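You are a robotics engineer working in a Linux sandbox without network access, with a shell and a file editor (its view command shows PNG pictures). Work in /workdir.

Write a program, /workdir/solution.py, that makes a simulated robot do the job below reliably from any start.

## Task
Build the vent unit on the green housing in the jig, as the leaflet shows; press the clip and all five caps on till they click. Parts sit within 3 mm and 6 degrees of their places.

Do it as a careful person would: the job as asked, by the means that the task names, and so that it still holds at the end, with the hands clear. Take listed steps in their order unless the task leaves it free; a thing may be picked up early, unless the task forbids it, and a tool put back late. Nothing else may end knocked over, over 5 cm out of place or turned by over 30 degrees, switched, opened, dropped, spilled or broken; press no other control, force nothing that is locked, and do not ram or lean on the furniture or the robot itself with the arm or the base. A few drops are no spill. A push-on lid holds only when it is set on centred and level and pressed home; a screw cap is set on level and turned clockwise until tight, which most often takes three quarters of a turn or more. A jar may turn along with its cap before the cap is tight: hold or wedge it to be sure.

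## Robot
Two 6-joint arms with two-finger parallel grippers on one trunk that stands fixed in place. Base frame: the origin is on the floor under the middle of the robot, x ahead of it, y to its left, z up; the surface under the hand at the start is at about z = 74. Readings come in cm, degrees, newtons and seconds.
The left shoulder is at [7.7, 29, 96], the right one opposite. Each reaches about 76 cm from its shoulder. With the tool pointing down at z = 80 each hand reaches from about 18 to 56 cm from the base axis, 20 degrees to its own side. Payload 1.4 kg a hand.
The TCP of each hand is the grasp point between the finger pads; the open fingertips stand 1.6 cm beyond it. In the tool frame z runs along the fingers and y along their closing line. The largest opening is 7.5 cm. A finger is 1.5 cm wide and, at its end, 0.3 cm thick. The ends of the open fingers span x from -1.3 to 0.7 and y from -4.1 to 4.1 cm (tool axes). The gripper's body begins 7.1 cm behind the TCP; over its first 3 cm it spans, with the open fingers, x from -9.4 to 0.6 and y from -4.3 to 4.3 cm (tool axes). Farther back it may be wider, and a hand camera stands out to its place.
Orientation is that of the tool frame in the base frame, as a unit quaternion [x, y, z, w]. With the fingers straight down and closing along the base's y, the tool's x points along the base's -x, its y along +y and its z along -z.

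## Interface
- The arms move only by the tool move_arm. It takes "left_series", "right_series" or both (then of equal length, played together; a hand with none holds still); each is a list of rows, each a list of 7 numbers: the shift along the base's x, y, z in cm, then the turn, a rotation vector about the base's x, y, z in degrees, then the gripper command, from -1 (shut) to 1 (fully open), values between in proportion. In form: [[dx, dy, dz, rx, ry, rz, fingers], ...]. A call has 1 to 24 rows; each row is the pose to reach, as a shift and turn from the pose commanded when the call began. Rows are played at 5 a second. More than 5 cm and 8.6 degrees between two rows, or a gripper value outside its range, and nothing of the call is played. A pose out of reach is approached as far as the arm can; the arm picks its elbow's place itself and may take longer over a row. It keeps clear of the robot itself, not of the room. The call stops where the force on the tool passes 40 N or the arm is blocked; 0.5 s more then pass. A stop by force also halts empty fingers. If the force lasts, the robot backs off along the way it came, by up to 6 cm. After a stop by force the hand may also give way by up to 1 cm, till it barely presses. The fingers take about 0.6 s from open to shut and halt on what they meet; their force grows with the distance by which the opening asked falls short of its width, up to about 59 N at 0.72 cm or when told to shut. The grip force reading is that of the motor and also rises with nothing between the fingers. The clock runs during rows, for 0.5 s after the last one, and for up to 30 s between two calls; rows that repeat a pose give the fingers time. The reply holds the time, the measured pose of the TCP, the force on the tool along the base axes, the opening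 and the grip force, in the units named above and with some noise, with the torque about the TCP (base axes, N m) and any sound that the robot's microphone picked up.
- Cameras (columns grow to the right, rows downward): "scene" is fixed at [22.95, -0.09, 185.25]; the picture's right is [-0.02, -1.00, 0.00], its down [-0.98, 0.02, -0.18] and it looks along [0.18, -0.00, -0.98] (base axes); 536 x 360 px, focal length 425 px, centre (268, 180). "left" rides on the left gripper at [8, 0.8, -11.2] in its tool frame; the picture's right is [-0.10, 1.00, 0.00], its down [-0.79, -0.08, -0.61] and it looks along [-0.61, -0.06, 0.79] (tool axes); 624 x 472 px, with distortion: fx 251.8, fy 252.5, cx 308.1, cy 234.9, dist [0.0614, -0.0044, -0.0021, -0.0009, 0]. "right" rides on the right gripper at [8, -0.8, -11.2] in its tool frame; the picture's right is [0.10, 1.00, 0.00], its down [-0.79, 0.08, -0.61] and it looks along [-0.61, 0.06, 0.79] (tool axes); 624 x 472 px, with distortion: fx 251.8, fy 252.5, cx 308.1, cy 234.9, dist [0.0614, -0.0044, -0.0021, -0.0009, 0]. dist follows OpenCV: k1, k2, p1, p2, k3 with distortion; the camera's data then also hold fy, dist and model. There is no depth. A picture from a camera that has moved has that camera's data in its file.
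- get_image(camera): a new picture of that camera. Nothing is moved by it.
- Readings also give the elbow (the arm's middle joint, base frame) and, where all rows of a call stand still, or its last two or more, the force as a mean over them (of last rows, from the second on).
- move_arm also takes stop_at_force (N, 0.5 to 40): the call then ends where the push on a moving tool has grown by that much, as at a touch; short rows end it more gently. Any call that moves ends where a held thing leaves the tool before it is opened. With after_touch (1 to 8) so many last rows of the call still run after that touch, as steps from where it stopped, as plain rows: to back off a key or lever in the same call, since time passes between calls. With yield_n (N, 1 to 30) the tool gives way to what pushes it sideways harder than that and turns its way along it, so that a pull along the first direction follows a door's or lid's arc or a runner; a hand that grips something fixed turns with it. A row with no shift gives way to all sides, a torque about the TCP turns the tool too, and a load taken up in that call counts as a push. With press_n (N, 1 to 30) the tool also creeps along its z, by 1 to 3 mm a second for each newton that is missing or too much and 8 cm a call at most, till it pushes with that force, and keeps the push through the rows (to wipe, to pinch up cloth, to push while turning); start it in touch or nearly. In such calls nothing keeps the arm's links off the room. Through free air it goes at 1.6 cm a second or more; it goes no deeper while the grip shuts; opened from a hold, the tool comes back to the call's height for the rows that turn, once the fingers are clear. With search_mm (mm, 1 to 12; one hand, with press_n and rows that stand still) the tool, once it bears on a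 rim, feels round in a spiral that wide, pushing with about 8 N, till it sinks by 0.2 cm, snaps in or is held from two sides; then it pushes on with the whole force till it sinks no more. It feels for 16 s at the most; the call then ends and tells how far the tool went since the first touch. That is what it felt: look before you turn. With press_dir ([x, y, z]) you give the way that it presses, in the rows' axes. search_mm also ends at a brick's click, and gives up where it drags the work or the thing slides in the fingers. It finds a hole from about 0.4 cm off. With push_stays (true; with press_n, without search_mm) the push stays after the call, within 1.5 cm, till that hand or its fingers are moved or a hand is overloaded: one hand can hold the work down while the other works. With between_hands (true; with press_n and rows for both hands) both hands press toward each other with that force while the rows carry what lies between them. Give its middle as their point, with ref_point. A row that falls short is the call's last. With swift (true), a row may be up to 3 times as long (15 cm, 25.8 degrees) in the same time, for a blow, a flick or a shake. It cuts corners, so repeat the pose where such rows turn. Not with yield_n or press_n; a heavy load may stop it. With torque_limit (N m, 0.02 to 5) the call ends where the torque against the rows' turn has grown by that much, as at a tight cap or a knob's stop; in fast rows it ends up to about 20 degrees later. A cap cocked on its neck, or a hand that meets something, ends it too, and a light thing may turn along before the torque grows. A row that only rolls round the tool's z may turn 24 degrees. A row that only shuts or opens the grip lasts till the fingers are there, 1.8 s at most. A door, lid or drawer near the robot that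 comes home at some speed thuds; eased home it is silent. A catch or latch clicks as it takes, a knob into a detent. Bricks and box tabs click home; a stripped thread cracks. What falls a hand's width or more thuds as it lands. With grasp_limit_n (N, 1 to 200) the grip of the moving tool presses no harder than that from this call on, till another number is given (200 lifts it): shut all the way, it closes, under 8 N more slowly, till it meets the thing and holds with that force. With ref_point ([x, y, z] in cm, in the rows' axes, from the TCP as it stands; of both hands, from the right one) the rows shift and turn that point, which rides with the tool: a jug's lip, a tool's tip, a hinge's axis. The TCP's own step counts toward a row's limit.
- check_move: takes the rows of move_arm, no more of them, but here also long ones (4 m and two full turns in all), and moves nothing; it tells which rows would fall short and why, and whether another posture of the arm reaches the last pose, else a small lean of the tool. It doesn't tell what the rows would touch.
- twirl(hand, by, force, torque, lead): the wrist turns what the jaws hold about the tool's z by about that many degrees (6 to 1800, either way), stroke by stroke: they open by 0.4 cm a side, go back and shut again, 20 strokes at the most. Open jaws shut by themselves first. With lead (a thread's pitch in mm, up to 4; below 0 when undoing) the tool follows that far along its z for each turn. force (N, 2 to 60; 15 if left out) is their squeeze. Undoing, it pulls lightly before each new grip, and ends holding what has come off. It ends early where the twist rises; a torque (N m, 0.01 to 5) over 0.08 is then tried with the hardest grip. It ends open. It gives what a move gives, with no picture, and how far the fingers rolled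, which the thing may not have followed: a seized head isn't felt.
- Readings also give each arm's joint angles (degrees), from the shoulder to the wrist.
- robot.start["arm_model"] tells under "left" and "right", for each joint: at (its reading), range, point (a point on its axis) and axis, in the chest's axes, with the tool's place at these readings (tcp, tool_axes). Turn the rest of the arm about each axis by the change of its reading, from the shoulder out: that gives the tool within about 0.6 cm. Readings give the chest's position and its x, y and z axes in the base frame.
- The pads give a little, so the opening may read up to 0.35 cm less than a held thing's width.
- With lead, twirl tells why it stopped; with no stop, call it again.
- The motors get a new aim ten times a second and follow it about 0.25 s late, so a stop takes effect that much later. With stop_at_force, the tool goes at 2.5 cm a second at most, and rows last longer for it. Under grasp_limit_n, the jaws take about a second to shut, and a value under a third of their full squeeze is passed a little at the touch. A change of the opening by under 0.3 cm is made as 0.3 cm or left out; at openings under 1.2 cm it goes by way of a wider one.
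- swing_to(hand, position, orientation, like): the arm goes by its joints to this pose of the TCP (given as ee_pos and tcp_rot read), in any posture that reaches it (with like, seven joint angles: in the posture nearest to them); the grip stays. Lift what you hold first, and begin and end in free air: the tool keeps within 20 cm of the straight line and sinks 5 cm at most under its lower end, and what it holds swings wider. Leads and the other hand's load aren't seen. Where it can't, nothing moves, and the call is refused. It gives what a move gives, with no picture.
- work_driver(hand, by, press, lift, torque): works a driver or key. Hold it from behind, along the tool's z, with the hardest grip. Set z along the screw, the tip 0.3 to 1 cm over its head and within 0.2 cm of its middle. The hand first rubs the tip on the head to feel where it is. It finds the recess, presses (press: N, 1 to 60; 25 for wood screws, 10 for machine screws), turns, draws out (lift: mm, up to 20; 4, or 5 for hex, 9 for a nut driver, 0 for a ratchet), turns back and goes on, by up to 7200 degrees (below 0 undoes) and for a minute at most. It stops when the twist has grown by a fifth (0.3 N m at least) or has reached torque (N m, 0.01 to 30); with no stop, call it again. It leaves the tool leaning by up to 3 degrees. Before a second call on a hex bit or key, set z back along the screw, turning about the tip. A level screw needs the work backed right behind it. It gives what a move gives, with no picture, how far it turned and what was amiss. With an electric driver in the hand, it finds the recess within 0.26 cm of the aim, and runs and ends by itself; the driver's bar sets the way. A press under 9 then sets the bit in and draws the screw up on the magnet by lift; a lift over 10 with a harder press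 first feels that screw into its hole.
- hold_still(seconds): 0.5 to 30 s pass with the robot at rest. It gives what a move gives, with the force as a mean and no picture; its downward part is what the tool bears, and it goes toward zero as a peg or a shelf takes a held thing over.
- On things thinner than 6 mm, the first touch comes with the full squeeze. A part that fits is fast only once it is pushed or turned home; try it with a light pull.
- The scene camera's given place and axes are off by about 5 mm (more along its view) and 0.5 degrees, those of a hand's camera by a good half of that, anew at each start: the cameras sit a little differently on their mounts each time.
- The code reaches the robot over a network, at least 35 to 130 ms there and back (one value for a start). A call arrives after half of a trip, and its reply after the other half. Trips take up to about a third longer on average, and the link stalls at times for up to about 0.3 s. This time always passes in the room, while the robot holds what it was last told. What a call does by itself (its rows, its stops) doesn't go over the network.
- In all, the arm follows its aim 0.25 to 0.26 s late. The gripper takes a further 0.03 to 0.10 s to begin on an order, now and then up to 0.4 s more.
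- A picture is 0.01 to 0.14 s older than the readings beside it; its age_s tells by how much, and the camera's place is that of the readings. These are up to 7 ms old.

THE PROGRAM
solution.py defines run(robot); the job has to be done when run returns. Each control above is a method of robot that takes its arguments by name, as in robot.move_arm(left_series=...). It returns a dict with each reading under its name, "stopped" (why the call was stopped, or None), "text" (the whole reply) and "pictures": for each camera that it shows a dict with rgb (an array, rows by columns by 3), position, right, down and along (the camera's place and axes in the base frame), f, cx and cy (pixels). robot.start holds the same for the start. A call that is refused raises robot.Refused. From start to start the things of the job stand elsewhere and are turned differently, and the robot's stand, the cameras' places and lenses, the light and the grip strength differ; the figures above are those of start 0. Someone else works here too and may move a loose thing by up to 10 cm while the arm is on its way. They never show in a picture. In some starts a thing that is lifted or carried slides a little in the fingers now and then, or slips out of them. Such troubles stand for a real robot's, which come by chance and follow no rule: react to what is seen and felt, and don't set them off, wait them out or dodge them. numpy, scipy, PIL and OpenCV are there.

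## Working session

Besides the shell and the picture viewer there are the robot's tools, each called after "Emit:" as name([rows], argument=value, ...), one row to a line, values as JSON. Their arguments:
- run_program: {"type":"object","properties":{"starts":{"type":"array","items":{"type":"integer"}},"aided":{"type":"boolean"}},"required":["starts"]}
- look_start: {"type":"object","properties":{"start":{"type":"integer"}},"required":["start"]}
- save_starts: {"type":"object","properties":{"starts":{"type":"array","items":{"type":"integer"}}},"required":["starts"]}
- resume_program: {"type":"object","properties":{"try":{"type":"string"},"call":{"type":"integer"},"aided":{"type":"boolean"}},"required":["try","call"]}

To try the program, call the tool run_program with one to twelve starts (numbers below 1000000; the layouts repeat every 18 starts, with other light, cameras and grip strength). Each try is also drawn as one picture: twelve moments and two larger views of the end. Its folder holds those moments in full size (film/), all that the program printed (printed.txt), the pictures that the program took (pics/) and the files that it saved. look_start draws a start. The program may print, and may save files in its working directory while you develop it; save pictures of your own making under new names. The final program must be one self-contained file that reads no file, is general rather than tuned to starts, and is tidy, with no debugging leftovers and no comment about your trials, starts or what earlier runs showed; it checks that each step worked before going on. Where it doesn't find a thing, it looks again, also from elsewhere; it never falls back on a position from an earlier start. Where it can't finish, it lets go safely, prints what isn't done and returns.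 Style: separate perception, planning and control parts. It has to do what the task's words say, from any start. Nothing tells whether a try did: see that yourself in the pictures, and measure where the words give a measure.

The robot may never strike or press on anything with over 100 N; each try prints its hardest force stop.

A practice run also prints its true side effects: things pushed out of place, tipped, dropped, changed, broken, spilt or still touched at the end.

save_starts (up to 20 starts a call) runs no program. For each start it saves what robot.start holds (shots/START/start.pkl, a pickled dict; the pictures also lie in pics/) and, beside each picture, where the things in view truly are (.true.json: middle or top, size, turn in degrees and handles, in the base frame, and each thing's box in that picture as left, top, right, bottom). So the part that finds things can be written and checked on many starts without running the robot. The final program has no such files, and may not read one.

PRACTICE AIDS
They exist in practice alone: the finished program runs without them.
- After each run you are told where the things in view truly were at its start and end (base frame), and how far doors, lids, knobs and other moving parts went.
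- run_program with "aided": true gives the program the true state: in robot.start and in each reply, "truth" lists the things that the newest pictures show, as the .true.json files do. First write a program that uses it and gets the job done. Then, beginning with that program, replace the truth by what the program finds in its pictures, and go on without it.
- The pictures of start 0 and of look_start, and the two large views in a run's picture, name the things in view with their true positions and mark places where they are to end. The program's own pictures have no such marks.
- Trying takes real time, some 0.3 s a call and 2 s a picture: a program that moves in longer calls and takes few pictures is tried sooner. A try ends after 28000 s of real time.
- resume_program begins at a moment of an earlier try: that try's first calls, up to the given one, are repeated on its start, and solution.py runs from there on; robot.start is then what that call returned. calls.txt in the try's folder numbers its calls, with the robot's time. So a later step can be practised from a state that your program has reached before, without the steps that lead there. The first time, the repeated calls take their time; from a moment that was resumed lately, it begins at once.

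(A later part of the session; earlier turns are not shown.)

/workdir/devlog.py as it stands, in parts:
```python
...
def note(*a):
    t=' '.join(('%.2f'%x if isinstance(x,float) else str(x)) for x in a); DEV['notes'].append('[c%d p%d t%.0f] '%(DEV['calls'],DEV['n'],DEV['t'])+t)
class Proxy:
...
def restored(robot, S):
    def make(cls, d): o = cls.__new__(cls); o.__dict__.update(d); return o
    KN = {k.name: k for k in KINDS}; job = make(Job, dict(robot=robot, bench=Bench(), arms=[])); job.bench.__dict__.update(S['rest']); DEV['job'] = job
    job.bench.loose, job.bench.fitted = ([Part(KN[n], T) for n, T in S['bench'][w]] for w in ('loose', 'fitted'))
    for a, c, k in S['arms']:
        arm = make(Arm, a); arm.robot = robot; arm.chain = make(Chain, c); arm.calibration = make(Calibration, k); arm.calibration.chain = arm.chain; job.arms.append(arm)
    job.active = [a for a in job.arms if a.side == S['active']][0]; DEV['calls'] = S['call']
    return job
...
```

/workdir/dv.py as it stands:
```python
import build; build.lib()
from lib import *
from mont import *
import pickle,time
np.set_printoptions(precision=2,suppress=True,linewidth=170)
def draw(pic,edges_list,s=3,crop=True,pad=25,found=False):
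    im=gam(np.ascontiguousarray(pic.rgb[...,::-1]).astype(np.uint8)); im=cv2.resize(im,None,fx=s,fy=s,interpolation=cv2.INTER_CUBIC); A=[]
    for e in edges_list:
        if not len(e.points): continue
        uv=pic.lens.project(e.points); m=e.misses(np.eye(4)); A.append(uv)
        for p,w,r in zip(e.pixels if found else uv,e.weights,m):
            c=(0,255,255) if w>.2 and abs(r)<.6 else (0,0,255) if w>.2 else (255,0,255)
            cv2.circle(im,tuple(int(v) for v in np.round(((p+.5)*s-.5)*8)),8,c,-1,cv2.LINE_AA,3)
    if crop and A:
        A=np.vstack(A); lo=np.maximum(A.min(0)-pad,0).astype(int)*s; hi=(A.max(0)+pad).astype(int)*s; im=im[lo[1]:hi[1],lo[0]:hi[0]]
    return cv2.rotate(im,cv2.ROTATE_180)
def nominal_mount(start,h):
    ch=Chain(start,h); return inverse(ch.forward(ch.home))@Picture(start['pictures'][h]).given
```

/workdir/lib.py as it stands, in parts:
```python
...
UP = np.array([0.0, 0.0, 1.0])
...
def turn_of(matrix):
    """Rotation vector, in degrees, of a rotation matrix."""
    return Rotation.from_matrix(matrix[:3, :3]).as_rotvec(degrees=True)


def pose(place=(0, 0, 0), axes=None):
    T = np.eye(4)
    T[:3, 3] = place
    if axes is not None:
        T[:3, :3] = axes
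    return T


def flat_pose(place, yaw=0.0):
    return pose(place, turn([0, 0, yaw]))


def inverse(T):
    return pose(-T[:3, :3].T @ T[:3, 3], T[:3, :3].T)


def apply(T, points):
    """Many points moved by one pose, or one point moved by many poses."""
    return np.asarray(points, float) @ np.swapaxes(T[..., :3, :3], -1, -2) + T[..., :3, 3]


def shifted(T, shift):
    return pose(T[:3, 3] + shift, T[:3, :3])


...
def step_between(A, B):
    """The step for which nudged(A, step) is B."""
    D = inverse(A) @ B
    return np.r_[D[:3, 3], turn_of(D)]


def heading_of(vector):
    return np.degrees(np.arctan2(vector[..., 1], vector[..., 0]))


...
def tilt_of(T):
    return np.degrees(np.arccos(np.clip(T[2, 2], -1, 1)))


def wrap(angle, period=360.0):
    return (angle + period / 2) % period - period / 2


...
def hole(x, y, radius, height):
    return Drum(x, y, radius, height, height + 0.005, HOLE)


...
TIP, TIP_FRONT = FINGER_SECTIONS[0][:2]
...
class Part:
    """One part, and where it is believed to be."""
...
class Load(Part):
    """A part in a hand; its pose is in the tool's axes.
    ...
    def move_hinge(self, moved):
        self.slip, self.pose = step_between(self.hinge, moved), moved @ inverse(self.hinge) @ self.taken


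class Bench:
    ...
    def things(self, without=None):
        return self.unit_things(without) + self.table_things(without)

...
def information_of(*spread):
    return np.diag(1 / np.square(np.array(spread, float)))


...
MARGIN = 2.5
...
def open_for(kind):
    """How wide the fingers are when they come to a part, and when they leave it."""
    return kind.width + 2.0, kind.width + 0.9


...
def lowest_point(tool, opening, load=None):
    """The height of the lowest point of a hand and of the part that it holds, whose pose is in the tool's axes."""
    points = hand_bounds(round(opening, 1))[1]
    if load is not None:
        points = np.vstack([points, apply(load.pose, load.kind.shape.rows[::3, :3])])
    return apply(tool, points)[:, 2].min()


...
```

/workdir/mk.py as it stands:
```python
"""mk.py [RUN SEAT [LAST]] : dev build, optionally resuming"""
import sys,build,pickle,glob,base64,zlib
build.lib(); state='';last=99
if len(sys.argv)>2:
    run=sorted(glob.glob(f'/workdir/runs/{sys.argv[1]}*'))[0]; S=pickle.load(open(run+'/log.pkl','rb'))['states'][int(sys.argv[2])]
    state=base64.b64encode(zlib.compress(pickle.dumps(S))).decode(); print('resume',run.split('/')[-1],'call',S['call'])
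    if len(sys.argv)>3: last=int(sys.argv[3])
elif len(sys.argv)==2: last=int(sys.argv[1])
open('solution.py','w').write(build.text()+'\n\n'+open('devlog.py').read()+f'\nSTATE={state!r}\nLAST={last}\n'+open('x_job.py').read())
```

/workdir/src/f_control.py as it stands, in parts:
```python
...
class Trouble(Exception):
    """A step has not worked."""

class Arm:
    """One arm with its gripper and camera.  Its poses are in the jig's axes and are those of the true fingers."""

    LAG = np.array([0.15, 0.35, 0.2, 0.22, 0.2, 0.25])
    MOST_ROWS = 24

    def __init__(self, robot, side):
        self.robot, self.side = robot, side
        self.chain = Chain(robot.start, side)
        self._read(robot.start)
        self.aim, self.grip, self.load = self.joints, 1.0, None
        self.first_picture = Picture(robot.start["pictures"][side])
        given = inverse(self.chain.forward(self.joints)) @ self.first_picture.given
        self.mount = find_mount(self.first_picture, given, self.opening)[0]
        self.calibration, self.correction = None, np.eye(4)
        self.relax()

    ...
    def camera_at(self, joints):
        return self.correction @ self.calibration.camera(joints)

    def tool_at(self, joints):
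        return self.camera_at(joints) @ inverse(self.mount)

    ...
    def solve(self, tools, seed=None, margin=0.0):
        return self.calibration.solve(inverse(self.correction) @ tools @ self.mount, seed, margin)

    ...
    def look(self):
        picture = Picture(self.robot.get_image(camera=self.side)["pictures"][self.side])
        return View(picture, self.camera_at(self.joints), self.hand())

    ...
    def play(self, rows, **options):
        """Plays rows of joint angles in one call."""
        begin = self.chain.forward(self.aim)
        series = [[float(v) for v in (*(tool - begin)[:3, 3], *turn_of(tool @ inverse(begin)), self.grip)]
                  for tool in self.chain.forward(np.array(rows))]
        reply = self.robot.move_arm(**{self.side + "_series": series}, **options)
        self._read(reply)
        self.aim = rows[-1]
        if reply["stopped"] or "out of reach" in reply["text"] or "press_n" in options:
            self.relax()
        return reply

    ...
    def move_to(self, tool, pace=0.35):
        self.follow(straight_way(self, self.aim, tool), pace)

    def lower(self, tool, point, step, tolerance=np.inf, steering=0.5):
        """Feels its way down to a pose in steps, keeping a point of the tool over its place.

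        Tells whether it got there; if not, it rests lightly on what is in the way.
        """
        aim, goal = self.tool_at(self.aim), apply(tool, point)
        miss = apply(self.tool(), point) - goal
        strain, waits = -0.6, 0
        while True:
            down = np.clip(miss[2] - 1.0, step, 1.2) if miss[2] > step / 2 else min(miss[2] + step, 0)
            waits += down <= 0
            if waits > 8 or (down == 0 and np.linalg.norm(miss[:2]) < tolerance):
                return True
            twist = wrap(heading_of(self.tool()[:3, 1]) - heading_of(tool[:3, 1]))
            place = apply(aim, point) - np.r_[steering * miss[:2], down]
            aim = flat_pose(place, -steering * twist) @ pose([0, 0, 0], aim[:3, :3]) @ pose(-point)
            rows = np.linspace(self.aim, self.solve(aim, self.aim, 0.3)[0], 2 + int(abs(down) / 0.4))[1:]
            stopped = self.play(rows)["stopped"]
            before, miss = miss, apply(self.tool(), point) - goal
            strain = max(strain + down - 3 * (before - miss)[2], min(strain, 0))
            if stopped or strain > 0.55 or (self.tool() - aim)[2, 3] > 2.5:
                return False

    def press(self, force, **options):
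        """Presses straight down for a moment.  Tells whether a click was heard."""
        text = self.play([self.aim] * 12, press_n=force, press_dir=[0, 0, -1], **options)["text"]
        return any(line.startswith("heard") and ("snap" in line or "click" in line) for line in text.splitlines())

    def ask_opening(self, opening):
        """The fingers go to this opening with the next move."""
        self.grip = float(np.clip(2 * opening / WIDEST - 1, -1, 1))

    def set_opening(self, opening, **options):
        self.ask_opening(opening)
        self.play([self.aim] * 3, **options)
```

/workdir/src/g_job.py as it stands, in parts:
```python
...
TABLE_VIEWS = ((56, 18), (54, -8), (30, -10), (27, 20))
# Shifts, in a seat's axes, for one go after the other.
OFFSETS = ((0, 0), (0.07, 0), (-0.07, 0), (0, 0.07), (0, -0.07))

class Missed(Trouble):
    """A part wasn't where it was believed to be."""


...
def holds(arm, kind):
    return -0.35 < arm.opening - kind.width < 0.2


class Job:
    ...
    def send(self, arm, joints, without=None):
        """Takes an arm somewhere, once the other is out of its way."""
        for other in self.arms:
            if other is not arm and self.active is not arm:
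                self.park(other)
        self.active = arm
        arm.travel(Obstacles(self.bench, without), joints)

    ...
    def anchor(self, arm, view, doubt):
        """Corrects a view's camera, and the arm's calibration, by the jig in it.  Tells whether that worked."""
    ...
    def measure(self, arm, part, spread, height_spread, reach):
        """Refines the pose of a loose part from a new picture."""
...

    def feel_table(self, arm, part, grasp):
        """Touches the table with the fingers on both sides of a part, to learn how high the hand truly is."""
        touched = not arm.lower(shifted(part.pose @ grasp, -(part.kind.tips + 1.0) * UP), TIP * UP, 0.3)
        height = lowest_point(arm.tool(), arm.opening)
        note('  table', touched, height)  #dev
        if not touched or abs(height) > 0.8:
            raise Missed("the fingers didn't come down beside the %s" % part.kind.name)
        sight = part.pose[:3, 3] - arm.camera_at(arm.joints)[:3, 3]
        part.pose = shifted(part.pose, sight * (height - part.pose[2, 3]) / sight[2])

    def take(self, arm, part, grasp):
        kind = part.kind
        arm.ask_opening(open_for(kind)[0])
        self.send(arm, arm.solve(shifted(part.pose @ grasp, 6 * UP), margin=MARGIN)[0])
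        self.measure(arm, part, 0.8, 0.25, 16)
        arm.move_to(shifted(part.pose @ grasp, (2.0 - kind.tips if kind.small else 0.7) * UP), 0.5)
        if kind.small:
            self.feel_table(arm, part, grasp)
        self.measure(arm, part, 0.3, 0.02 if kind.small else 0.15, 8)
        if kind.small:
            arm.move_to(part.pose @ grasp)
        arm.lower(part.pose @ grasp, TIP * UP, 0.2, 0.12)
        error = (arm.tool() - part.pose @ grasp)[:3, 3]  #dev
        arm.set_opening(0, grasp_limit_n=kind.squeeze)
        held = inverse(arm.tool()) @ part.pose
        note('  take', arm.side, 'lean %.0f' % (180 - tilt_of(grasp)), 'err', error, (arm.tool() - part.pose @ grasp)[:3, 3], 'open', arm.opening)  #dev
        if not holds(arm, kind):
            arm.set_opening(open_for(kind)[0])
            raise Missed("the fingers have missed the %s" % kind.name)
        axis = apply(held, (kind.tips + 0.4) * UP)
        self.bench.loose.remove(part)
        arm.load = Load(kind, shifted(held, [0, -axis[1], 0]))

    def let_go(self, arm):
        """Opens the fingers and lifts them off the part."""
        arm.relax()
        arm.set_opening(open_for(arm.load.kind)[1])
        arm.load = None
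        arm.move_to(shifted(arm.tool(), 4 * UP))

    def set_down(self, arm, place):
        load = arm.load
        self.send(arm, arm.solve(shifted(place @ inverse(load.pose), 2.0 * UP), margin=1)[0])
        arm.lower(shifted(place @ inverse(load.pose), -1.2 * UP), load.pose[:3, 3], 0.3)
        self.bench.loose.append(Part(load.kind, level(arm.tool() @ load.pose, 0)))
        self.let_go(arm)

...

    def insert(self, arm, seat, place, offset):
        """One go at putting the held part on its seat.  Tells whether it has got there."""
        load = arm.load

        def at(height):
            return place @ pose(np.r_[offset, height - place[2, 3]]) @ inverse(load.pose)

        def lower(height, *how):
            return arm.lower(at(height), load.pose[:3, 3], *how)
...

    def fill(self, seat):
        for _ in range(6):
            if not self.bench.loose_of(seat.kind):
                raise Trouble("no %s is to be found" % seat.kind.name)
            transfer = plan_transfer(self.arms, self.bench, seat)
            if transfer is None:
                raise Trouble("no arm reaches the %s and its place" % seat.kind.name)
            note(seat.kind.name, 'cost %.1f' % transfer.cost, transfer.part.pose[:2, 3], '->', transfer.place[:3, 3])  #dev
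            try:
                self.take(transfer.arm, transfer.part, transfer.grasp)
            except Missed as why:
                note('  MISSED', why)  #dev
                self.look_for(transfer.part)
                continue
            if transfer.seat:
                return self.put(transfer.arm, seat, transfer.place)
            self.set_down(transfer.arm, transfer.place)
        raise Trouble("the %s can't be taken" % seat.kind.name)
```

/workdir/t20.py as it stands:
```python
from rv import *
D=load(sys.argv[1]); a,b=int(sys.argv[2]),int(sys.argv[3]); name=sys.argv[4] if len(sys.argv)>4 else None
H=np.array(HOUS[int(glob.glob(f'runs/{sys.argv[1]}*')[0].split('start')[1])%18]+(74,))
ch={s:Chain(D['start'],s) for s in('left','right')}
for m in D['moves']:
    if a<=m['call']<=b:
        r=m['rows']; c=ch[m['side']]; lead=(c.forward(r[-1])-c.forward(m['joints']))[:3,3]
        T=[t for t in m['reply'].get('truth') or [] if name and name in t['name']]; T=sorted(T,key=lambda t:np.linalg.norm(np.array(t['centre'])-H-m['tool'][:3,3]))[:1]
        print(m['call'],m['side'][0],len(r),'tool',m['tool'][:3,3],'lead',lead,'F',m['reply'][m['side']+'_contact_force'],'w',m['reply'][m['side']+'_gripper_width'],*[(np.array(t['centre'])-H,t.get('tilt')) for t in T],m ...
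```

```bash
cd /workdir && python3 - <<'EOF'
def sub(f,a,b):
    s=open(f).read(); assert s.count(a)==1,(f,a,s.count(a)); open(f,'w').write(s.replace(a,b))
def cut(f,a,b,new):
    s=open(f).read(); i=s.index(a); j=s.index(b,i); open(f,'w').write(s[:i]+new+s[j:])
f='src/f_control.py'
cut(f,'    def lower(self','    def ask_opening','''    def lower(self, tool, point, step, tolerance=np.inf, steering=0.5):
        """Feels its way down to a pose in steps, keeping a point of the tool over its place.

        Tells whether it got there; if not, it rests lightly on what is in the way.
        """
        aim, goal = self.tool_at(self.aim), apply(tool, point)
        miss = apply(self.tool(), point) - goal
        strain, waits = min((self.tool() - aim)[2, 3] - 0.6, 0), 0
        while True:
            down = np.clip(miss[2], 0.15, step) if miss[2] > 0.08 else min(miss[2] + 0.2, 0)
            waits += down <= 0
            if waits > 3 or (down == 0 and np.linalg.norm(miss[:2]) < tolerance):
                return True
            twist = wrap(heading_of(self.tool()[:3, 1]) - heading_of(tool[:3, 1]))
            place = apply(aim, point) - np.r_[steering * miss[:2], down]
            aim = flat_pose(place, -steering * twist) @ pose([0, 0, 0], aim[:3, :3]) @ pose(-point)
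            rows = np.linspace(self.aim, self.solve(aim, self.aim, 0.3)[0], 2 + int(abs(down) / 0.4))[1:]
            stopped = self.play(rows)["stopped"]
            before, miss = miss, apply(self.tool(), point) - goal
            strain = max(strain + down - 3 * (before - miss)[2], min(strain, 0))
            if stopped or strain > 0.55 or (self.tool() - aim)[2, 3] > 2.5:
                return False

    def stir(self, tool, point, radius, twist=0.0):
        """Bears down lightly and moves a point of the tool in a spiral round its place, to find a hole."""
        middle = np.r_[apply(tool, point)[:2], apply(self.tool(), point)[2] - 0.6]
        shares = np.r_[0, np.linspace(0.4, 1, 19), 0.8, 0.5, 0.25, 0]
        angles = np.radians(60) * np.arange(len(shares))
        tools = [flat_pose(middle + share * radius * np.array([np.cos(angle), np.sin(angle), 0]),
                           share * twist * np.sin(0.7 * angle)) @ pose([0, 0, 0], tool[:3, :3]) @ pose(-point)
                 for share, angle in zip(shares, angles)]
        self.play(self.solve(np.array(tools), self.aim, 0.3)[0])

    def press(self, force):
        """Presses straight down for a moment.  Tells whether a click was heard."""
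        return heard_click(self.play([self.aim] * 12, press_n=force, press_dir=[0, 0, -1]))

''')
sub(f,'''class Arm:
''','''def heard_click(reply):
    return any(line.startswith("heard") and ("snap" in line or "click" in line) for line in reply["text"].splitlines())


class Arm:
''')
sub(f,'''        self.aim = rows[-1]
''','''        self.aim = rows[-1]
        self.clicked |= heard_click(reply)
''')
sub(f,'''        self.calibration, self.correction = None, np.eye(4)
''','''        self.calibration, self.correction, self.clicked = None, np.eye(4), False
''')
sub(f,'''        """Presses straight down for a moment.  Tells whether a click was heard."""
        return heard_click(self.play([self.aim] * 12, press_n=force, press_dir=[0, 0, -1]))
''','''        """Presses straight down for a moment."""
        self.play([self.aim] * 12, press_n=force, press_dir=[0, 0, -1])
''')
f='src/g_job.py'
cut(f,'    def feel_table','    def let_go','''    def feel_table(self, arm, part, grasp):
        """Touches the table with the fingers on both sides of a part, to learn how high the hand truly is."""
        touched = not arm.lower(shifted(part.pose @ grasp, -(part.kind.tips + 1.5) * UP), TIP * UP, 0.4)
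        height = lowest_point(arm.tool(), arm.opening) + GIVE
        note('  table', touched, height)  #dev
        if not touched or abs(height) > 0.9:
            raise Missed("the fingers didn't come down beside the %s" % part.kind.name)
        sight = part.pose[:3, 3] - arm.camera_at(arm.joints)[:3, 3]
        part.pose = shifted(part.pose, sight * (height - part.pose[2, 3]) / sight[2])

    def take(self, arm, part, grasp):
        kind = part.kind
        arm.ask_opening(open_for(kind)[0])
        self.send(arm, arm.solve(shifted(part.pose @ grasp, 6 * UP), margin=MARGIN)[0])
        self.measure(arm, part, 0.8, 0.25, 16)
        arm.move_to(shifted(part.pose @ grasp, (1.6 - kind.tips if kind.small else 0.7) * UP), 0.5)
        if kind.small:
            self.feel_table(arm, part, grasp)
            arm.move_to(shifted(part.pose @ grasp, 0.1 * UP))
        self.measure(arm, part, 0.3, 0.02 if kind.small else 0.15, 8)
        arm.lower(part.pose @ grasp, TIP * UP, 0.3, 0.15)
        error = (arm.tool() - part.pose @ grasp)[:3, 3]  #dev
        arm.set_opening(0, grasp_limit_n=kind.squeeze)
        held = inverse(arm.tool()) @ part.pose
        note('  take', arm.side, 'lean %.0f' % (180 - tilt_of(grasp)), 'err', error, (arm.tool() - part.pose @ grasp)[:3, 3], 'open', arm.opening)  #dev
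        if not holds(arm, kind):
            arm.set_opening(open_for(kind)[0])
            raise Missed("the fingers have missed the %s" % kind.name)
        axis = apply(held, (kind.tips + 0.4) * UP)
        self.bench.loose.remove(part)
        arm.load = Load(kind, shifted(held, [0, -axis[1], 0]))

''')
sub(f,'''load.pose[:3, 3], 0.3)
        self.bench.loose.append''','''load.pose[:3, 3], 0.4)
        self.bench.loose.append''')
cut(f,'    def insert','    def fill','''    def correct_by_touch(self, arm, height):
        """The held part rests on something this high.  That tells how far it is along the camera's line of sight."""
        self.sight(arm)
        tool, load = arm.tool(), arm.load
        sight = (tool @ (load.pose - arm.mount))[:3, 3]
        error = height - (tool @ load.pose)[2, 3]
        note('  touch error', error)  #dev
        if abs(error) < 0.5:
            load.taken = shifted(load.pose, tool[:3, :3].T @ sight * error / sight[2])
            load.move_hinge(load.hinge)

    def insert(self, arm, seat, place):
        """One go at putting the held part on its seat.  Tells whether it has got there."""
        load, bottom = arm.load, place[2, 3]
        beyond = 0.6 if bottom == seat.pose[2, 3] else 0.0

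        def at(height):
            return place @ pose((height - bottom) * UP) @ inverse(load.pose)

        def lower(height, *how):
            return arm.lower(at(height), load.pose[:3, 3], *how)

        def where():  #dev
            P = arm.tool() @ load.pose  #dev
            return np.r_[(P - place)[:2, 3], P[2, 3], turn_of(P @ inverse(place))]  #dev

        arm.move_to(at(seat.entry + 2.0))
        lower(seat.entry + 0.7, 0.45)
        self.sight(arm)
        free = lower(seat.entry + 0.25, 0.15, 0.06)
        note('  gate', free, where())  #dev
        for radius in (0, 0.4, 0.55):
            if radius:
                arm.stir(at(bottom), load.pose[:3, 3], radius, 1.5 * bool(load.kind.period))
                note('  stir', where())  #dev
            lower(bottom - beyond, 0.5, np.inf, 0.0)
            note('  down', where())  #dev
            left = (arm.tool() @ load.pose)[2, 3] - bottom
            if load.kind.clicks and not arm.clicked and (radius or left < 0):
                arm.press(30)
                note('  press', arm.clicked, where(), arm.opening)  #dev
            if arm.clicked if load.kind.clicks else left < 0.3:
                return True
        self.correct_by_touch(arm, seat.entry)
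        return False

    def put(self, arm, seat, place):
        above = place @ pose((seat.entry + 2.0 - place[2, 3]) * UP)
        self.send(arm, arm.solve(above @ inverse(arm.load.pose), margin=1)[0])
        self.sight(arm)
        arm.clicked = False
        if not any(self.insert(arm, seat, place) for _ in range(3)):
            raise Trouble("the %s won't go on" % seat.kind.name)
        self.sight(arm)  #dev
        note('  seated: in-hand error', (arm.tool() @ arm.load.pose - place)[:3, 3], 'camera at', (arm.camera_at(arm.joints) - place)[:3, 3])  #dev
        self.let_go(arm)
        self.bench.fitted.append(Part(seat.kind, seat.pose))
        view = arm.look()
        self.anchor(arm, view, 1)
        fit = view.fit(seat.kind.shape, seat.pose, information_of(0.1, 0.1, 0.5, 3, 3, 1), self.bench.things(self.bench.fitted[-1]), 8)
        note('  fitted %.2f' % fit.support, step_between(seat.pose, fit.pose))  #dev

''')
cut(f,"# Shifts, in a seat's axes","\n\nclass Missed","# How far an arm gives, unseen by its readings, at a light touch.\nGIVE = 0.08\n")
sub('devlog.py',"arm = make(Arm, a);","arm = make(Arm, dict(dict(clicked=False), **a));")
EOF
python3 mk.py 016 2 16
```

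```text
resume 016_start2 call 116
```

Emit:
resume_program(try="016_start2", call=116, aided=true)

```text
start 2: the program ran to its end; ended at 839 s after 534 calls; force stops 0; side effects: vt cover is still touched; picture: runs/017_start2/film.png
truly, at the start (base frame, cm): brass bush middle [35.5, 2.5, 75.2], turned 115.0 degrees; fan wheel middle [48.2, -4.7, 75.1], turned -178.0 degrees; pleated filter middle [50.8, 48.0, 76.9], turned 0.0 degrees; rubber damper middle [40.8, -17.5, 74.6], turned 46.0 degrees; pleated filter middle [50.8, 43.5, 76.9], turned 0.0 degrees; rubber damper middle [26.3, -15.0, 74.6], turned -62.0 degrees; pleated filter middle [50.8, 39.0, 76.9], turned 0.0 degrees; rubber damper middle [39.2, -27.7, 74.6], turned -15.0 degrees; pleated filter middle [50.8, 34.5, 76.9], turned 0.0 degrees; rubber damper middle [29.3, -3.1, 74.6], turned -69.0 degrees; slotted vent cover middle [34.4, 43.1, 75.0], turned -40.0 degrees; spindle clip middle [57.5, 15.6, 74.5], turned 48.0 degrees; corner cap middle [55.6, -34.7, 74.7], turned 149.0 degrees; corner cap middle [48.4, -28.2, 74.7], turned 64.0 degrees; corner cap middle [29.2, 2.4, 74.7], turned -79.0 degrees; corner cap middle [53.5, -21.3, 74.7], turned 142.0 degrees
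truly, at the end (base frame, cm): fan wheel middle [41.8, 15.3, 76.6], turned -158.0 degrees; pleated filter middle [35.5, 15.3, 76.9], turned -90.0 degrees; rubber damper middle [36.2, 9.8, 78.2], turned 135.0 degrees; pleated filter middle [41.9, 21.7, 78.1], turned -1.0 degrees; rubber damper middle [47.5, 20.8, 78.2], turned -41.0 degrees; pleated filter middle [41.7, 8.9, 76.9], turned -1.0 degrees; rubber damper middle [36.3, 21.0, 78.2], turned 34.0 degrees; pleated filter middle [48.2, 15.2, 76.9], turned -90.0 degrees; slotted vent cover middle [42.1, 15.3, 81.1], turned -91.0 degrees; spindle clip middle [41.8, 15.3, 78.2], turned 6.0 degrees; corner cap middle [55.6, -34.7, 74.7], turned 149.0 degrees; corner cap middle [48.4, -28.2, 74.7], turned 64.0 degrees; corner cap middle [53.5, -21.3, 74.7], turned 142.0 degrees; dust cap middle [35.2, -12.4, 74.7], turned 28.0 degrees; vent housing middle [41.8, 15.3, 77.4], turned -90.0 degrees; leaflet middle [71.9, 14.1, 87.3], turned -90.0 degrees
Traceback (most recent call last):
  File "solution.py", line 1774, in run
    for seat in SEATS[first:LAST+1]: job.fill(seat)
                                     ~~~~~~~~^^^^^^
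  File "solution.py", line 1747, in fill
    note('=== seat', k); return _fill(self, seat)
                                ~~~~~^^^^^^^^^^^^
  File "solution.py", line 1686, in fill
    return self.put(transfer.arm, seat, transfer.place)
           ~~~~~~~~^^^^^^^^^^^^^^^^^^^^^^^^^^^^^^^^^^^^
  File "solution.py", line 1661, in put
    raise Trouble("the %s won't go on" % seat.kind.name)
<run_path>.Trouble: the cover won't go on
```

```bash
cd /workdir; cut -c1-200 runs/017*/notes.txt | head -190
```

```text
[c116 p0 t0] === seat 2
[c116 p0 t0] spindle clip cost 7.2 [15.84  0.53] -> [-15. -24.   0.]
[c118 p1 t178]   measure 1.00 [-0.11 -0.    0.01]
[c128 p1 t189]   table True 0.05
[c130 p2 t191]   measure 1.00 [ 0.23 -0.01  0.  ]
[c133 p2 t195]   take left lean 37 err [-0.15 -0.02  0.01] [-0.   -0.09  0.11] open 1.66
[c146 p2 t214] spindle clip cost 2.7 [-14.81 -24.66] -> [0.  0.  3.7]
[c148 p3 t218]   measure 0.89 [ 0.07 -0.12 -0.05]
[c155 p3 t226]   table True 0.55
[c157 p4 t228]   measure 0.85 [ 0.07 -0.02 -0.  ]
[c158 p4 t230]   take left lean 0 err [-0.12  0.03  0.03] [-0.04 -0.18  0.13] open 1.70
[c160 p5 t234]   load 1.00 32 [ 0.08  0.    0.33  0.04 -0.07 -0.  ] moved [ 0.07 -0.03  0.33] anchor True [-0.03  0.11  0.01]
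[c166 p6 t240]   load 0.91 32 [ 0.06  0.01  0.37  0.05 -0.2  -0.02] moved [-0.01  0.01  0.04] anchor True [-0.01 -0.05  0.03]
[c172 p6 t244]   gate True [-0.11  0.05  4.53  0.03 -0.2   0.04]
[c176 p6 t248]   down [-0.07  0.13  4.07  0.14 -0.05  0.08]
[c177 p6 t254]   stir [-0.1   0.05  4.2   0.13 -0.06 -0.04]
[c179 p6 t256]   down [-0.1  -0.04  4.1   0.1  -0.12 -0.04]
[c180 p6 t259]     reply move_arm heard: snap
[c181 p6 t260]   press True [-0.16 -0.02  4.1   0.26  0.23 -0.1 ] 1.70
[c182 p7 t260]   load 0.88 34 [ 0.07  0.    0.35  0.05 -0.04 -0.01] moved [ 0.01 -0.01 -0.02] anchor True [ 0.04  0.1  -0.03]
[c182 p7 t260]   seated: in-hand error [-0.12  0.07  0.35] camera at [-7.29  3.56 13.47]
[c186 p8 t264]   fitted 1.00 [ 0.04  0.    0.03 -0.22  0.2   0.  ]
[c186 p8 t264] === seat 3
[c186 p8 t264] filter cost 2.4 [ 9.29 19.53] -> [6.3  0.   1.18]
[c188 p9 t268]   measure 1.00 [-0.37  0.12  0.13]
[c190 p10 t271]   measure 0.95 [-0.01  0.01  0.07]
[c194 p10 t276]   take left lean 0 err [0.09 0.05 0.04] [-0.04 -0.   -0.15] open 0.44
[c196 p11 t280]   load 1.00 49 [ 0.01 -0.01  0.02  0.37 -0.46  0.18] moved [ 0.01 -0.03  0.03] anchor True [-0.04  0.09 -0.04]
[c202 p12 t286]   load 1.00 49 [ 0.01 -0.01  0.02  0.23 -0.38  0.13] moved [-0.    0.01 -0.  ] anchor True [-0.06 -0.12  0.03]
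[c205 p12 t289]   gate True [-0.01 -0.03  3.92  0.24 -0.26 -0.06]
[c214 p12 t298]   down [ 0.1  -0.05  1.14  0.31 -0.36 -0.02]
[c215 p13 t298]   load 0.83 31 [-0.   -0.01  0.02 -0.03 -0.48 -0.09] moved [-0.01  0.01  0.  ] anchor True [-0.01 -0.01  0.15]
[c215 p13 t298]   seated: in-hand error [ 0.07 -0.05  0.1 ] camera at [ 0.9   7.98 15.02]
[c219 p14 t302]   fitted 0.96 [ 0.01  0.02  0.15 -1.06  0.18 -0.22]
[c219 p14 t302] === seat 4
[c219 p14 t302] filter cost 1.6 [ 9.26 24.03] -> [-0.   -6.3   1.18]
[c221 p15 t307]   measure 0.93 [-0.42  0.25  0.04]
[c223 p16 t310]   measure 0.99 [-0.01  0.02  0.09]
[c230 p16 t317]   take left lean 0 err [-0.03  0.03 -0.31] [-0.02  0.02  0.02] open 0.46
[c232 p17 t321]   load 0.95 44 [ 0.05 -0.    0.18  0.45 -0.61  0.13] moved [0.08 0.02 0.18] anchor True [0.01 0.08 0.02]
[c238 p18 t326]   load 0.91 49 [ 0.05 -0.    0.19  0.4  -0.57  0.14] moved [-0.   -0.    0.01] anchor True [0.05 0.07 0.03]
[c245 p18 t332]   gate True [-0.04 -0.05  3.76  0.22 -0.32 -0.16]
[c253 p18 t340]   down [ 0.02 -0.05  1.3  -0.03 -0.38 -0.04]
[c254 p19 t340]   load 0.75 19 [ 0.03 -0.01  0.22  0.03 -0.24 -0.11] moved [-0.04 -0.02  0.03] anchor True [-0.04 -0.03  0.08]
[c254 p19 t340]   seated: in-hand error [-0.06 -0.1   0.23] camera at [-8.15  0.85 15.1 ]
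[c258 p20 t345]   fitted 0.76 [-0.01  0.02  0.11 -0.84  0.1  -0.18]
[c258 p20 t345] === seat 5
[c258 p20 t345] filter cost 1.5 [ 9.23 28.53] -> [0.   6.3  1.18]
[c260 p21 t349]   measure 0.93 [-0.2   0.09  0.03]
[c262 p22 t352]   measure 0.92 [-0.1   0.03  0.02]
[c266 p22 t357]   take left lean 0 err [-0.03  0.07 -0.14] [ 0.03 -0.01 -0.11] open 0.44
[c268 p23 t361]   load 0.98 52 [-0.02 -0.01  0.28  0.19 -0.41  0.25] moved [-0.   -0.    0.28] anchor True [ 0.1  -0.13 -0.11]
[c274 p24 t366]   load 0.94 52 [ 0.01 -0.01  0.26  0.07 -0.7   0.35] moved [ 0.03 -0.01 -0.02] anchor True [-0.05  0.04  0.03]
[c277 p24 t369]   gate True [-0.03 -0.03  3.75 -0.2  -0.22  0.07]
[c285 p24 t377]   down [ 0.37 -0.03  2.14 -0.23 -0.96  0.16]
[c286 p24 t382]   stir [ 0.31 -0.08  2.27 -0.32 -0.79  0.21]
[c288 p24 t384]   down [ 0.31 -0.06  2.18 -0.38 -0.81  0.23]
[c289 p24 t390]   stir [ 0.28 -0.03  2.27 -0.39 -0.75  0.21]
[c291 p24 t392]   down [ 0.3  -0.03  2.16 -0.31 -0.77  0.18]
[c292 p25 t392]   load 0.83 46 [ 0.02 -0.04  0.22  0.33  2.06  0.41] moved [-0.1  -0.02 -0.04] anchor True [0.03 0.04 0.03]
[c292 p25 t392]   touch error 1.45
[c298 p26 t398]   load 0.83 51 [-0.02 -0.05  0.09  0.13  3.97  0.5 ] moved [-0.11 -0.02 -0.13] anchor True [-0.   -0.11 -0.07]
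[c300 p26 t400]   gate True [-0.03 -0.03  3.7  -0.53  1.58  0.05]
[c306 p26 t406]   down [-0.1   0.01  2.15 -0.48  1.59  0.  ]
[c307 p26 t412]   stir [-0.06 -0.07  2.29 -0.34 -0.08  0.07]
[c313 p26 t418]   down [ 0.26 -0.01  1.41 -0.33 -0.25 -0.06]
[c314 p27 t418]   load 0.95 42 [ 0.1  -0.05  0.22  0.71 17.53  0.22] moved [-0.43  0.03  0.19] anchor True [ 0.01 -0.04  0.2 ]
[c314 p27 t418]   seated: in-hand error [-0.16 -0.02  0.62] camera at [-8.73  1.   14.6 ]
[c318 p28 t422]   fitted 0.91 [-0.   -0.03  0.15  0.54  0.57  0.93]
[c318 p28 t422] === seat 6
[c318 p28 t422] filter cost 2.5 [ 9.2  33.03] -> [-6.3   0.    1.18]
[c320 p29 t427]   measure 1.00 [-0.13  0.07  0.14]
[c322 p30 t429]   measure 0.98 [-0.04  0.02  0.07]
[c326 p30 t434]   take left lean 7 err [ 0.06  0.01 -0.15] [ 0.18 -0.01 -0.31] open 0.44
[c328 p31 t439]   load 0.93 47 [ 0.03 -0.01  0.12 -0.04 -0.51  0.35] moved [-0.01 -0.05  0.12] anchor True [0.12 0.06 0.02]
[c334 p32 t445]   load 0.98 45 [ 0.03 -0.01  0.12 -0.11 -0.41  0.32] moved [-0.  0.  0.] anchor True [0.03 0.1  0.04]
[c340 p32 t450]   gate True [-0.05  0.05  3.69  0.04  0.2  -0.08]
[c349 p32 t459]   down [-0.05 -0.07  1.1   0.15  0.25  0.16]
[c350 p33 t459]   load 0.91 25 [ 0.01 -0.    0.13 -0.01 -0.36  0.06] moved [0.01 0.02 0.01] anchor True [0.04 0.07 0.16]
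[c350 p33 t459]   seated: in-hand error [-0.    0.02  0.1 ] camera at [ 0.81  9.3  13.76]
[c354 p34 t463]   fitted 0.96 [-0.01  0.    0.14  0.1  -0.08 -0.09]
[c354 p34 t463] === seat 7
[c354 p34 t463] rubber damper cost 3.7 [-12.69 -18.56] -> [ 5.6  -5.6   3.61]
[c356 p35 t468]   measure 0.93 [-0.04 -0.16  0.05]
[c365 p35 t478]   table True 0.33
[c367 p36 t480]   measure 0.95 [ 0.09  0.01 -0.  ]
[c369 p36 t484]   take left lean 0 err [-0.04  0.04  0.07] [-0.05  0.    0.08] open 1.66
[c371 p37 t489]   load 0.58 55 [ 0.04  0.01 -0.01  0.06 -0.91  0.02] moved [ 0.03  0.04 -0.01] anchor True [-0.05 -0.04 -0.08]
[c377 p38 t494]   load 0.67 56 [ 0.04  0.   -0.02  0.03 -1.68  0.  ] moved [ 0.02  0.   -0.  ] anchor True [ 0.01  0.07 -0.04]
[c380 p38 t497]   gate True [-0.05 -0.02  6.3   0.67 -0.84 -0.14]
[c388 p38 t505]   down [ 0.03 -0.02  3.48  0.42 -1.04 -0.31]
[c389 p39 t505]   load 0.66 40 [ 0.02  0.    0.03 -0.15 -1.   -0.01] moved [-0.02 -0.02  0.04] anchor True [0.01 0.01 0.17]
[c389 p39 t505]   seated: in-hand error [ 0.02 -0.03  0.08] camera at [-6.75 -4.46 13.54]
[c393 p40 t510]   fitted 0.97 [ 0.03 -0.02  0.1   0.26 -0.22  0.  ]
[c393 p40 t510] === seat 8
[c393 p40 t510] rubber damper cost 3.7 [-15.57 -30.51] -> [5.6  5.6  3.61]
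[c395 p41 t517]   measure 0.93 [-0.03 -0.52  0.08]
[c398 p41 t521]   table True 1.03
[c398 p41 t521]   MISSED the fingers didn't come down beside the rubber damper
[c400 p42 t525] rubber damper cost 3.5 [-15.72 -30.16] -> [5.6  5.6  3.61]
[c402 p43 t530]   measure 0.93 [ 0.21 -0.33 -0.06]
[c410 p43 t539]   table True 0.55
[c412 p44 t542]   measure 0.96 [ 0.1  -0.54  0.  ]
[c415 p44 t546]   take left lean 0 err [ 0.01 -0.02  0.3 ] [-0.02  0.13  0.12] open 1.64
[c417 p45 t551]   load 0.75 51 [ 0.62 -0.01  0.16 -0.36 -2.1  -0.12] moved [ 0.41 -0.51  0.16] anchor True [-0.02 -0.06 -0.02]
[c423 p46 t557]   load 0.79 51 [ 0.63 -0.01  0.15  0.3  -1.35 -0.06] moved [ 0.01  0.01 -0.01] anchor True [-0.03 -0.01 -0.01]
[c425 p46 t559]   gate True [-0.02  0.01  6.3   0.76 -0.4   0.06]
[c431 p46 t565]   down [-0.01  0.04  4.38  0.65 -0.91  0.01]
[c432 p46 t570]   stir [-0.01  0.03  3.78  0.14 -0.22 -0.11]
[c439 p46 t576]   down [ 0.15  0.03  3.31  0.14 -0.31 -0.09]
[c440 p47 t576]   load 0.62 38 [ 0.59 -0.02  0.25  1.03  1.4  -0.24] moved [-0.05  0.06  0.09] anchor True [-0.03  0.01  0.16]
[c440 p47 t576]   seated: in-hand error [ 0.07  0.1  -0.04] camera at [-4.87  7.12 13.34]
[c444 p48 t581]   fitted 0.84 [ 0.06  0.05  0.01 -1.54 -0.91 -0.  ]
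[c444 p48 t581] === seat 9
[c444 p48 t581] rubber damper cost 3.5 [ -1.01 -32.97] -> [-5.6  -5.6   3.61]
[c447 p49 t589]   measure 0.95 [-0.06 -0.2  -0.02]
[c458 p49 t601]   table True 0.02
[c460 p50 t604]   measure 0.85 [-0.1   0.02 -0.  ]
[c461 p50 t606]   take right lean 7 err [-0.1  -0.01 -0.05] [-0.02 -0.    0.01] open 1.66
[c463 p51 t611]   load 0.86 55 [ 0.05 -0.01  0.07 -0.16  0.92 -0.01] moved [0.   0.04 0.07] anchor True [ 0.09  0.02 -0.05]
[c469 p52 t617]   load 0.95 54 [ 0.05 -0.01  0.05 -0.14  1.83 -0.  ] moved [ 0.   -0.01 -0.02] anchor True [-0.02  0.05  0.1 ]
[c471 p52 t618]   gate True [-0.03 -0.03  6.24 -0.87 -0.48 -0.04]
[c479 p52 t626]   down [-0.03  0.03  3.64 -0.46 -0.77 -0.09]
[c480 p53 t626]   load 0.83 46 [ 0.03 -0.01  0.09 -0.    1.2  -0.01] moved [-0.   -0.01  0.04] anchor True [ 0.1  -0.05  0.1 ]
[c480 p53 t626]   seated: in-hand error [ 0.07 -0.03  0.17] camera at [ 4.14 -8.6  12.15]
[c484 p54 t631]   fitted 0.96 [0.05 0.03 0.14 0.1  0.18 0.  ]
[c484 p54 t631] === seat 10
[c484 p54 t631] rubber damper cost 5.2 [ -3.13 -44.13] -> [-5.6   5.6   3.61]
[c487 p55 t638]   measure 0.97 [0.89 0.7  0.09]
[c496 p55 t649]   table True 0.26
[c498 p56 t651]   measure 0.84 [ 0.11  0.08 -0.  ]
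[c501 p56 t655]   take right lean 27 err [-0.12 -0.02 -0.17] [ 0.01  0.02 -0.12] open 1.63
[c504 p57 t662]   load 0.70 60 [ 0.03 -0.03 -0.24 -0.21  0.7   0.02] moved [ 0.03 -0.   -0.24] anchor True [ 0.01 -0.25 -0.16]
[c512 p58 t670]   load 0.75 62 [ 0.03 -0.02 -0.24 -0.18  0.95  0.02] moved [-0.01  0.   -0.  ] anchor True [-0.02  0.08  0.23]
[c518 p58 t675]   gate False [ 0.26  0.19  6.91  0.35  0.07 -0.13]
[c521 p58 t678]   down [ 0.1   0.11  6.2   0.28  0.08 -0.15]
[c522 p58 t684]   stir [ 0.11  0.27  6.21  0.74 -0.36  0.02]
[c524 p58 t686]   down [ 0.06  0.35  6.22  1.03 -0.54  0.07]
[c525 p58 t691]   stir [ 0.27  0.25  6.17  0.84 -0.48 -0.18]
[c527 p58 t693]   down [ 0.23  0.3   6.16  0.96 -0.55 -0.2 ]
[c528 p59 t693]   load 0.72 62 [ 0.03 -0.02 -0.24 -0.13  0.73  0.02] moved [ 0.  0. -0.] anchor True [-0.05  0.04  0.1 ]
[c528 p59 t693]   touch error -0.26
[c535 p60 t700]   load 0.69 63 [ 0.    0.    0.01  0.11 -0.77  0.03] moved [0.01 0.02 0.02] anchor True [ 0.13 -0.03 -0.  ]
[c539 p60 t703]   gate True [ 0.01 -0.06  6.07  0.47 -0.37 -0.04]
[c549 p60 t713]   down [ 0.12  0.23  3.58  1.39 -0.96 -0.08]
[c550 p61 t713]   load 0.58 42 [-0.01  0.02  0.03  0.14  0.    0.16] moved [-0.03 -0.01  0.01] anchor True [ 0.03 -0.02 -0.05]
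[c550 p61 t713]   seated: in-hand error [ 0.12  0.2  -0.07] camera at [ -7.73 -10.59   8.22]
[c554 p62 t718]   fitted 0.93 [-0.    0.01  0.04  0.23  0.07  0.  ]
[c554 p62 t718] === seat 11
[c554 p62 t718] cover cost 1.3 [-7.68 28.35] -> [0.   0.   4.81]
[c557 p63 t727]   measure 1.00 [ 0.29 -0.12  0.16]
[c559 p64 t729]   measure 1.00 [ 0.01 -0.09  0.02]
[c563 p64 t733]   take left lean 0 err [-0.06 -0.   -0.02] [ 0.13  0.09 -0.05] open 2.46
[c565 p65 t738]   load 0.97 292 [ 0.01 -0.   -0.01  0.28 -0.26 -0.09] moved [ 0.02 -0.   -0.01] anchor True [ 0.13 -0.01 -0.12]
[c574 p66 t745]   load 0.96 266 [ 0.   -0.   -0.01  0.54  1.46 -1.19] moved [-0.04  0.02  0.  ] anchor True [-0.12 -0.08  0.17]
[c583 p66 t753]   gate False [-0.07  0.03  6.51  2.05  1.52  0.36]
[c585 p66 t755]   down [-0.04  0.03  6.44  2.02  1.49  0.32]
[c586 p66 t760]   stir [-0.07  0.1   6.66  0.52 -0.36  0.36]
[c588 p66 t762]   down [-0.    0.16  6.55  0.51 -0.41  0.48]
[c589 p66 t768]   stir [ 0.18  0.25  6.64  0.33 -0.56  0.29]
[c591 p66 t770]   down [ 0.18  0.2   6.53  0.3  -0.57  0.26]
[c592 p67 t770]   load 0.93 216 [-0.02 -0.01 -0.01  0.99  6.2  -3.66] moved [-0.09  0.04  0.01] anchor True [0.05 0.2  0.  ]
[c592 p67 t770]   touch error -0.54
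[c603 p68 t780]   load 0.90 245 [-0.04 -0.01 -0.01  1.1   8.79 -4.87] moved [-0.06  0.02  0.01] anchor True [-0.03 -0.12 -0.02]
[c611 p68 t786]   gate True [ 0.15 -0.02  6.08  2.32  1.09  0.63]
[c613 p68 t788]   down [ 0.15 -0.05  5.98  2.35  1.06  0.5 ]
[c614 p68 t794]   stir [ 0.22  0.11  6.29  0.42 -0.7   0.76]
[c616 p68 t796]   down [ 0.23  0.1   6.21  0.42 -0.68  0.76]
[c617 p68 t801]   stir [ 0.2   0.03  6.35  0.3  -0.93  0.65]
[c619 p68 t803]   down [ 0.24  0.12  6.24  0.36 -0.88  0.77]
[c620 p69 t803]   load 0.96 316 [-0.09 -0.01 -0.02  0.45 17.58 -6.68] moved [-0.21  0.05 -0.  ] anchor True [ 0.01 -0.06  0.05]
[c620 p69 t803]   touch error -0.29
[c626 p70 t810]   load 0.90 311 [-0.18  0.01  0.33 -0.14  1.27 -0.14] moved [-0.29  0.09  0.26] anchor True [ 0.11  0.1  -0.2 ]
[c639 p70 t821]   gate True [ 0.16 -0.07  6.23  1.09  1.17  0.02]
[c642 p70 t824]   down [ 0.34 -0.11  5.85  1.02  0.57  0.14]
[c643 p70 t829]   stir [ 0.41  0.07  6.03  0.21 -1.07  0.23]
[c645 p70 t831]   down [ 0.44  0.11  5.92  0.3  -1.08  0.27]
[c646 p70 t836]   stir [ 0.4  -0.02  6.06 -0.02 -1.08  0.16]
[c649 p70 t839]   down [ 0.45  0.02  5.87  0.09 -1.11  0.32]
[c650 p71 t839]   load 0.97 324 [-0.23  0.02  0.37 -0.56 12.3  -0.51] moved [-0.31  0.07  0.03] anchor True [-0.06 -0.07  0.22]
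[c650 p71 t839]   touch error -0.12
[c650 p71 t839] Traceback (most recent call last):
  File "solution.py", line 1774, in run
    for seat in SEATS[first:LAST+1]: job.fill(seat)
                                     ~~~~~~~~^^^^^^
  File "solution.py", line 1747, in fill
    note('=== seat', k); return _fill(self, seat)
                                ~~~~~^^^^^^^^^^^^
  File "solution.py", line 1686, in fill
    return self.put(transfer.arm, seat, transfer.place)
```

```bash
cd /workdir && python3 rv.py 017 23,24,25,26,27,28,32,33,34 p; python3 t20.py 017 275 318 filter | sed 's/array//'
```

```text
275 l 1 tool [-0.08  6.32  7.38] lead [-0.05  0.07 -0.34] F [1.1, 0.1, -0.2] w 0.44 (([0. , 6.3, 6. ]), 0)  
276 l 1 tool [-0.06  6.34  7.17] lead [-0.04  0.05 -0.29] F [-0.1, -0.2, 0.6] w 0.44 (([0. , 6.3, 5.8]), 0)  
277 l 1 tool [-0.05  6.3   6.98] lead [-0.04  0.09 -0.24] F [1.2, -0.7, 0.2] w 0.44 (([0. , 6.3, 5.6]), 0)  
278 l 2 tool [-0.04  6.3   6.69] lead [-0.05  0.09 -0.46] F [-0.8, 0.7, 3.0] w 0.44 (([0. , 6.2, 5.3]), 0)  
279 l 2 tool [-0.03  6.33  6.66] lead [-0.06  0.06 -0.93] F [-0.9, -0.3, 3.8] w 0.44 (([0. , 6.2, 5.3]), 0)  
280 l 2 tool [-0.03  6.31  6.6 ] lead [-0.06  0.08 -1.37] F [-0.6, 0.2, 6.9] w 0.44 (([0. , 6.2, 5.3]), 0)  
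281 l 2 tool [0.02 6.35 6.45] lead [-0.12  0.04 -1.72] F [-0.6, 0.8, 6.9] w 0.46 (([0. , 6.2, 5.2]), 1)  
282 l 2 tool [0.14 6.3  6.13] lead [-0.23  0.1  -1.9 ] F [1.0, 0.3, 6.9] w 0.46 (([0.1, 6.2, 5. ]), 5)  
283 l 2 tool [0.3  6.26 5.64] lead [-0.4   0.14 -1.92] F [0.8, 0.2, 7.7] w 0.46 (([0.2, 6.2, 4.6]), 10)  
284 l 2 tool [0.32 6.28 5.49] lead [-0.42  0.12 -2.27] F [0.3, 0.0, 9.3] w 0.44 (([0.2, 6.2, 4.5]), 11)  
285 l 2 tool [0.3  6.3  5.37] lead [-0.41  0.11 -2.65] F [-1.2, -0.1, 10.9] w 0.44 (([0.2, 6.2, 4.4]), 12)  
286 l 24 tool [0.25 6.26 5.5 ] lead [-0.27  0.06 -0.75] F [0.7, 0.0, 3.0] w 0.44 (([0.1, 6.3, 4.4]), 13)  
287 l 2 tool [0.27 6.31 5.45] lead [-0.3   0.02 -1.2 ] F [1.5, -0.5, 5.4] w 0.44 (([0.1, 6.3, 4.4]), 13)  
288 l 2 tool [0.25 6.27 5.41] lead [-0.28  0.05 -1.66] F [0.9, 0.1, 6.9] w 0.44 (([0.1, 6.2, 4.4]), 13)  
289 l 24 tool [0.23 6.31 5.5 ] lead [-0.25  0.01 -0.71] F [1.3, 0.0, 1.9] w 0.44 (([0.1, 6.3, 4.4]), 13)  
290 l 2 tool [0.24 6.29 5.43] lead [-0.26  0.03 -1.14] F [1.2, -0.7, 5.0] w 0.44 (([0.1, 6.3, 4.4]), 13)  
291 l 2 tool [0.24 6.3  5.39] lead [-0.27  0.02 -1.6 ] F [0.0, 0.6, 6.6] w 0.44 (([0.1, 6.3, 4.4]), 13)  
293 l 10 tool [-0.13  6.22  8.79] lead [0.06 0.13 0.09] F [1.1, -0.4, 0.1] w 0.44 (([-0.3,  6.1,  7.6]), 11)  
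294 l 2 tool [-0.02  6.23  8.59] lead [-0.02  0.19 -0.17] F [-0.4, 0.0, -0.3] w 0.44 (([-0.2,  6.1,  7.4]), 11)  
295 l 2 tool [-0.01  6.2   8.31] lead [-0.06  0.29 -0.34] F [-2.4, 0.3, 0.0] w 0.44 (([-0.1,  6.1,  7.2]), 11)  
296 l 2 tool [0.07 6.35 7.8 ] lead [-0.18  0.22 -0.29] F [0.9, -0.4, -0.3] w 0.44 (([-0.1,  6.1,  6.7]), 11)  
297 l 1 tool [-0.02  6.37  7.62] lead [-0.17  0.21 -0.33] F [0.4, 0.0, -0.2] w 0.44 (([-0.2,  6.1,  6.5]), 11)  
299 l 1 tool [-0.02  6.3   7.38] lead [-0.15  0.23 -0.31] F [-0.7, -0.4, 0.4] w 0.44 (([-0.2,  6.2,  6.3]), 11)  
300 l 1 tool [-0.01  6.36  7.1 ] lead [-0.14  0.22 -0.18] F [-0.6, -0.8, 1.7] w 0.44 (([-0.1,  6.2,  6. ]), 11)  
301 l 2 tool [-0.01  6.32  6.6 ] lead [-0.14  0.26 -0.18] F [-1.4, -0.6, 0.6] w 0.44 (([-0.2,  6.2,  5.5]), 11)  
302 l 2 tool [-0.08  6.35  6.22] lead [-0.08  0.23 -0.3 ] F [0.5, 0.1, -0.2] w 0.44 (([-0.2,  6.2,  5.1]), 11)  
303 l 2 tool [-0.1   6.41  5.69] lead [-0.05  0.17 -0.27] F [-0.9, -0.9, 1.7] w 0.44 (([-0.3,  6.3,  4.6]), 11)  
304 l 2 tool [-0.09  6.4   5.67] lead [-0.06  0.18 -0.76] F [1.3, 0.4, 3.9] w 0.44 (([-0.3,  6.3,  4.6]), 11)  
305 l 2 tool [-0.1   6.39  5.64] lead [-0.06  0.19 -1.23] F [1.5, -0.2, 5.2] w 0.44 (([-0.3,  6.3,  4.6]), 11)  
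306 l 2 tool [-0.09  6.39  5.55] lead [-0.07  0.2  -1.63] F [0.3, 0.7, 7.5] w 0.44 (([-0.2,  6.3,  4.6]), 11)  
307 l 24 tool [-0.14  6.3   5.69] lead [ 0.06  0.06 -0.75] F [0.1, -0.6, 4.4] w 0.44 (([-0.2,  6.3,  4.7]), 10)  
308 l 2 tool [-0.12  6.23  5.65] lead [ 0.04  0.14 -1.21] F [-0.7, -0.8, 7.1] w 0.44 (([-0.2,  6.3,  4.7]), 10)  
309 l 2 tool [-0.04  6.28  5.44] lead [-0.04  0.09 -1.5 ] F [-0.5, 0.5, 7.4] w 0.46 (([-0.2,  6.3,  4.5]), 12)  
310 l 2 tool [0.07 6.28 5.06] lead [-0.16  0.09 -1.62] F [-0.4, 0.3, 7.3] w 0.46 (([-0.1,  6.3,  4.2]), 16)  
311 l 2 tool [0.11 6.31 4.93] lead [-0.19  0.06 -1.99] F [-1.2, -1.0, 10.0] w 0.44 (([-0.1,  6.3,  4.1]), 17)  
312 l 2 tool [0.14 6.35 4.86] lead [-0.23  0.02 -2.43] F [-0.6, 1.5, 13.3] w 0.44 (([0. , 6.2, 4.1]), 17)  
313 l 2 tool [0.17 6.36 4.81] lead [-0.26  0.02 -2.88] F [-1.1, 0.4, 16.0] w 0.44 (([0. , 6.2, 4.1]), 17)  
316 l 3 tool [0.22 6.28 5.25] lead [-0.05  0.05 -0.25] F [0.3, -1.8, 0.4] w 1.44 (([0. , 6.2, 4.1]), 17)  
317 l 8 tool [0.3  6.28 9.19] lead [-0.08 -0.    0.07] F [-3.4, 0.0, -0.4] w 1.44 (([0. , 6.2, 4.1]), 17)  
```

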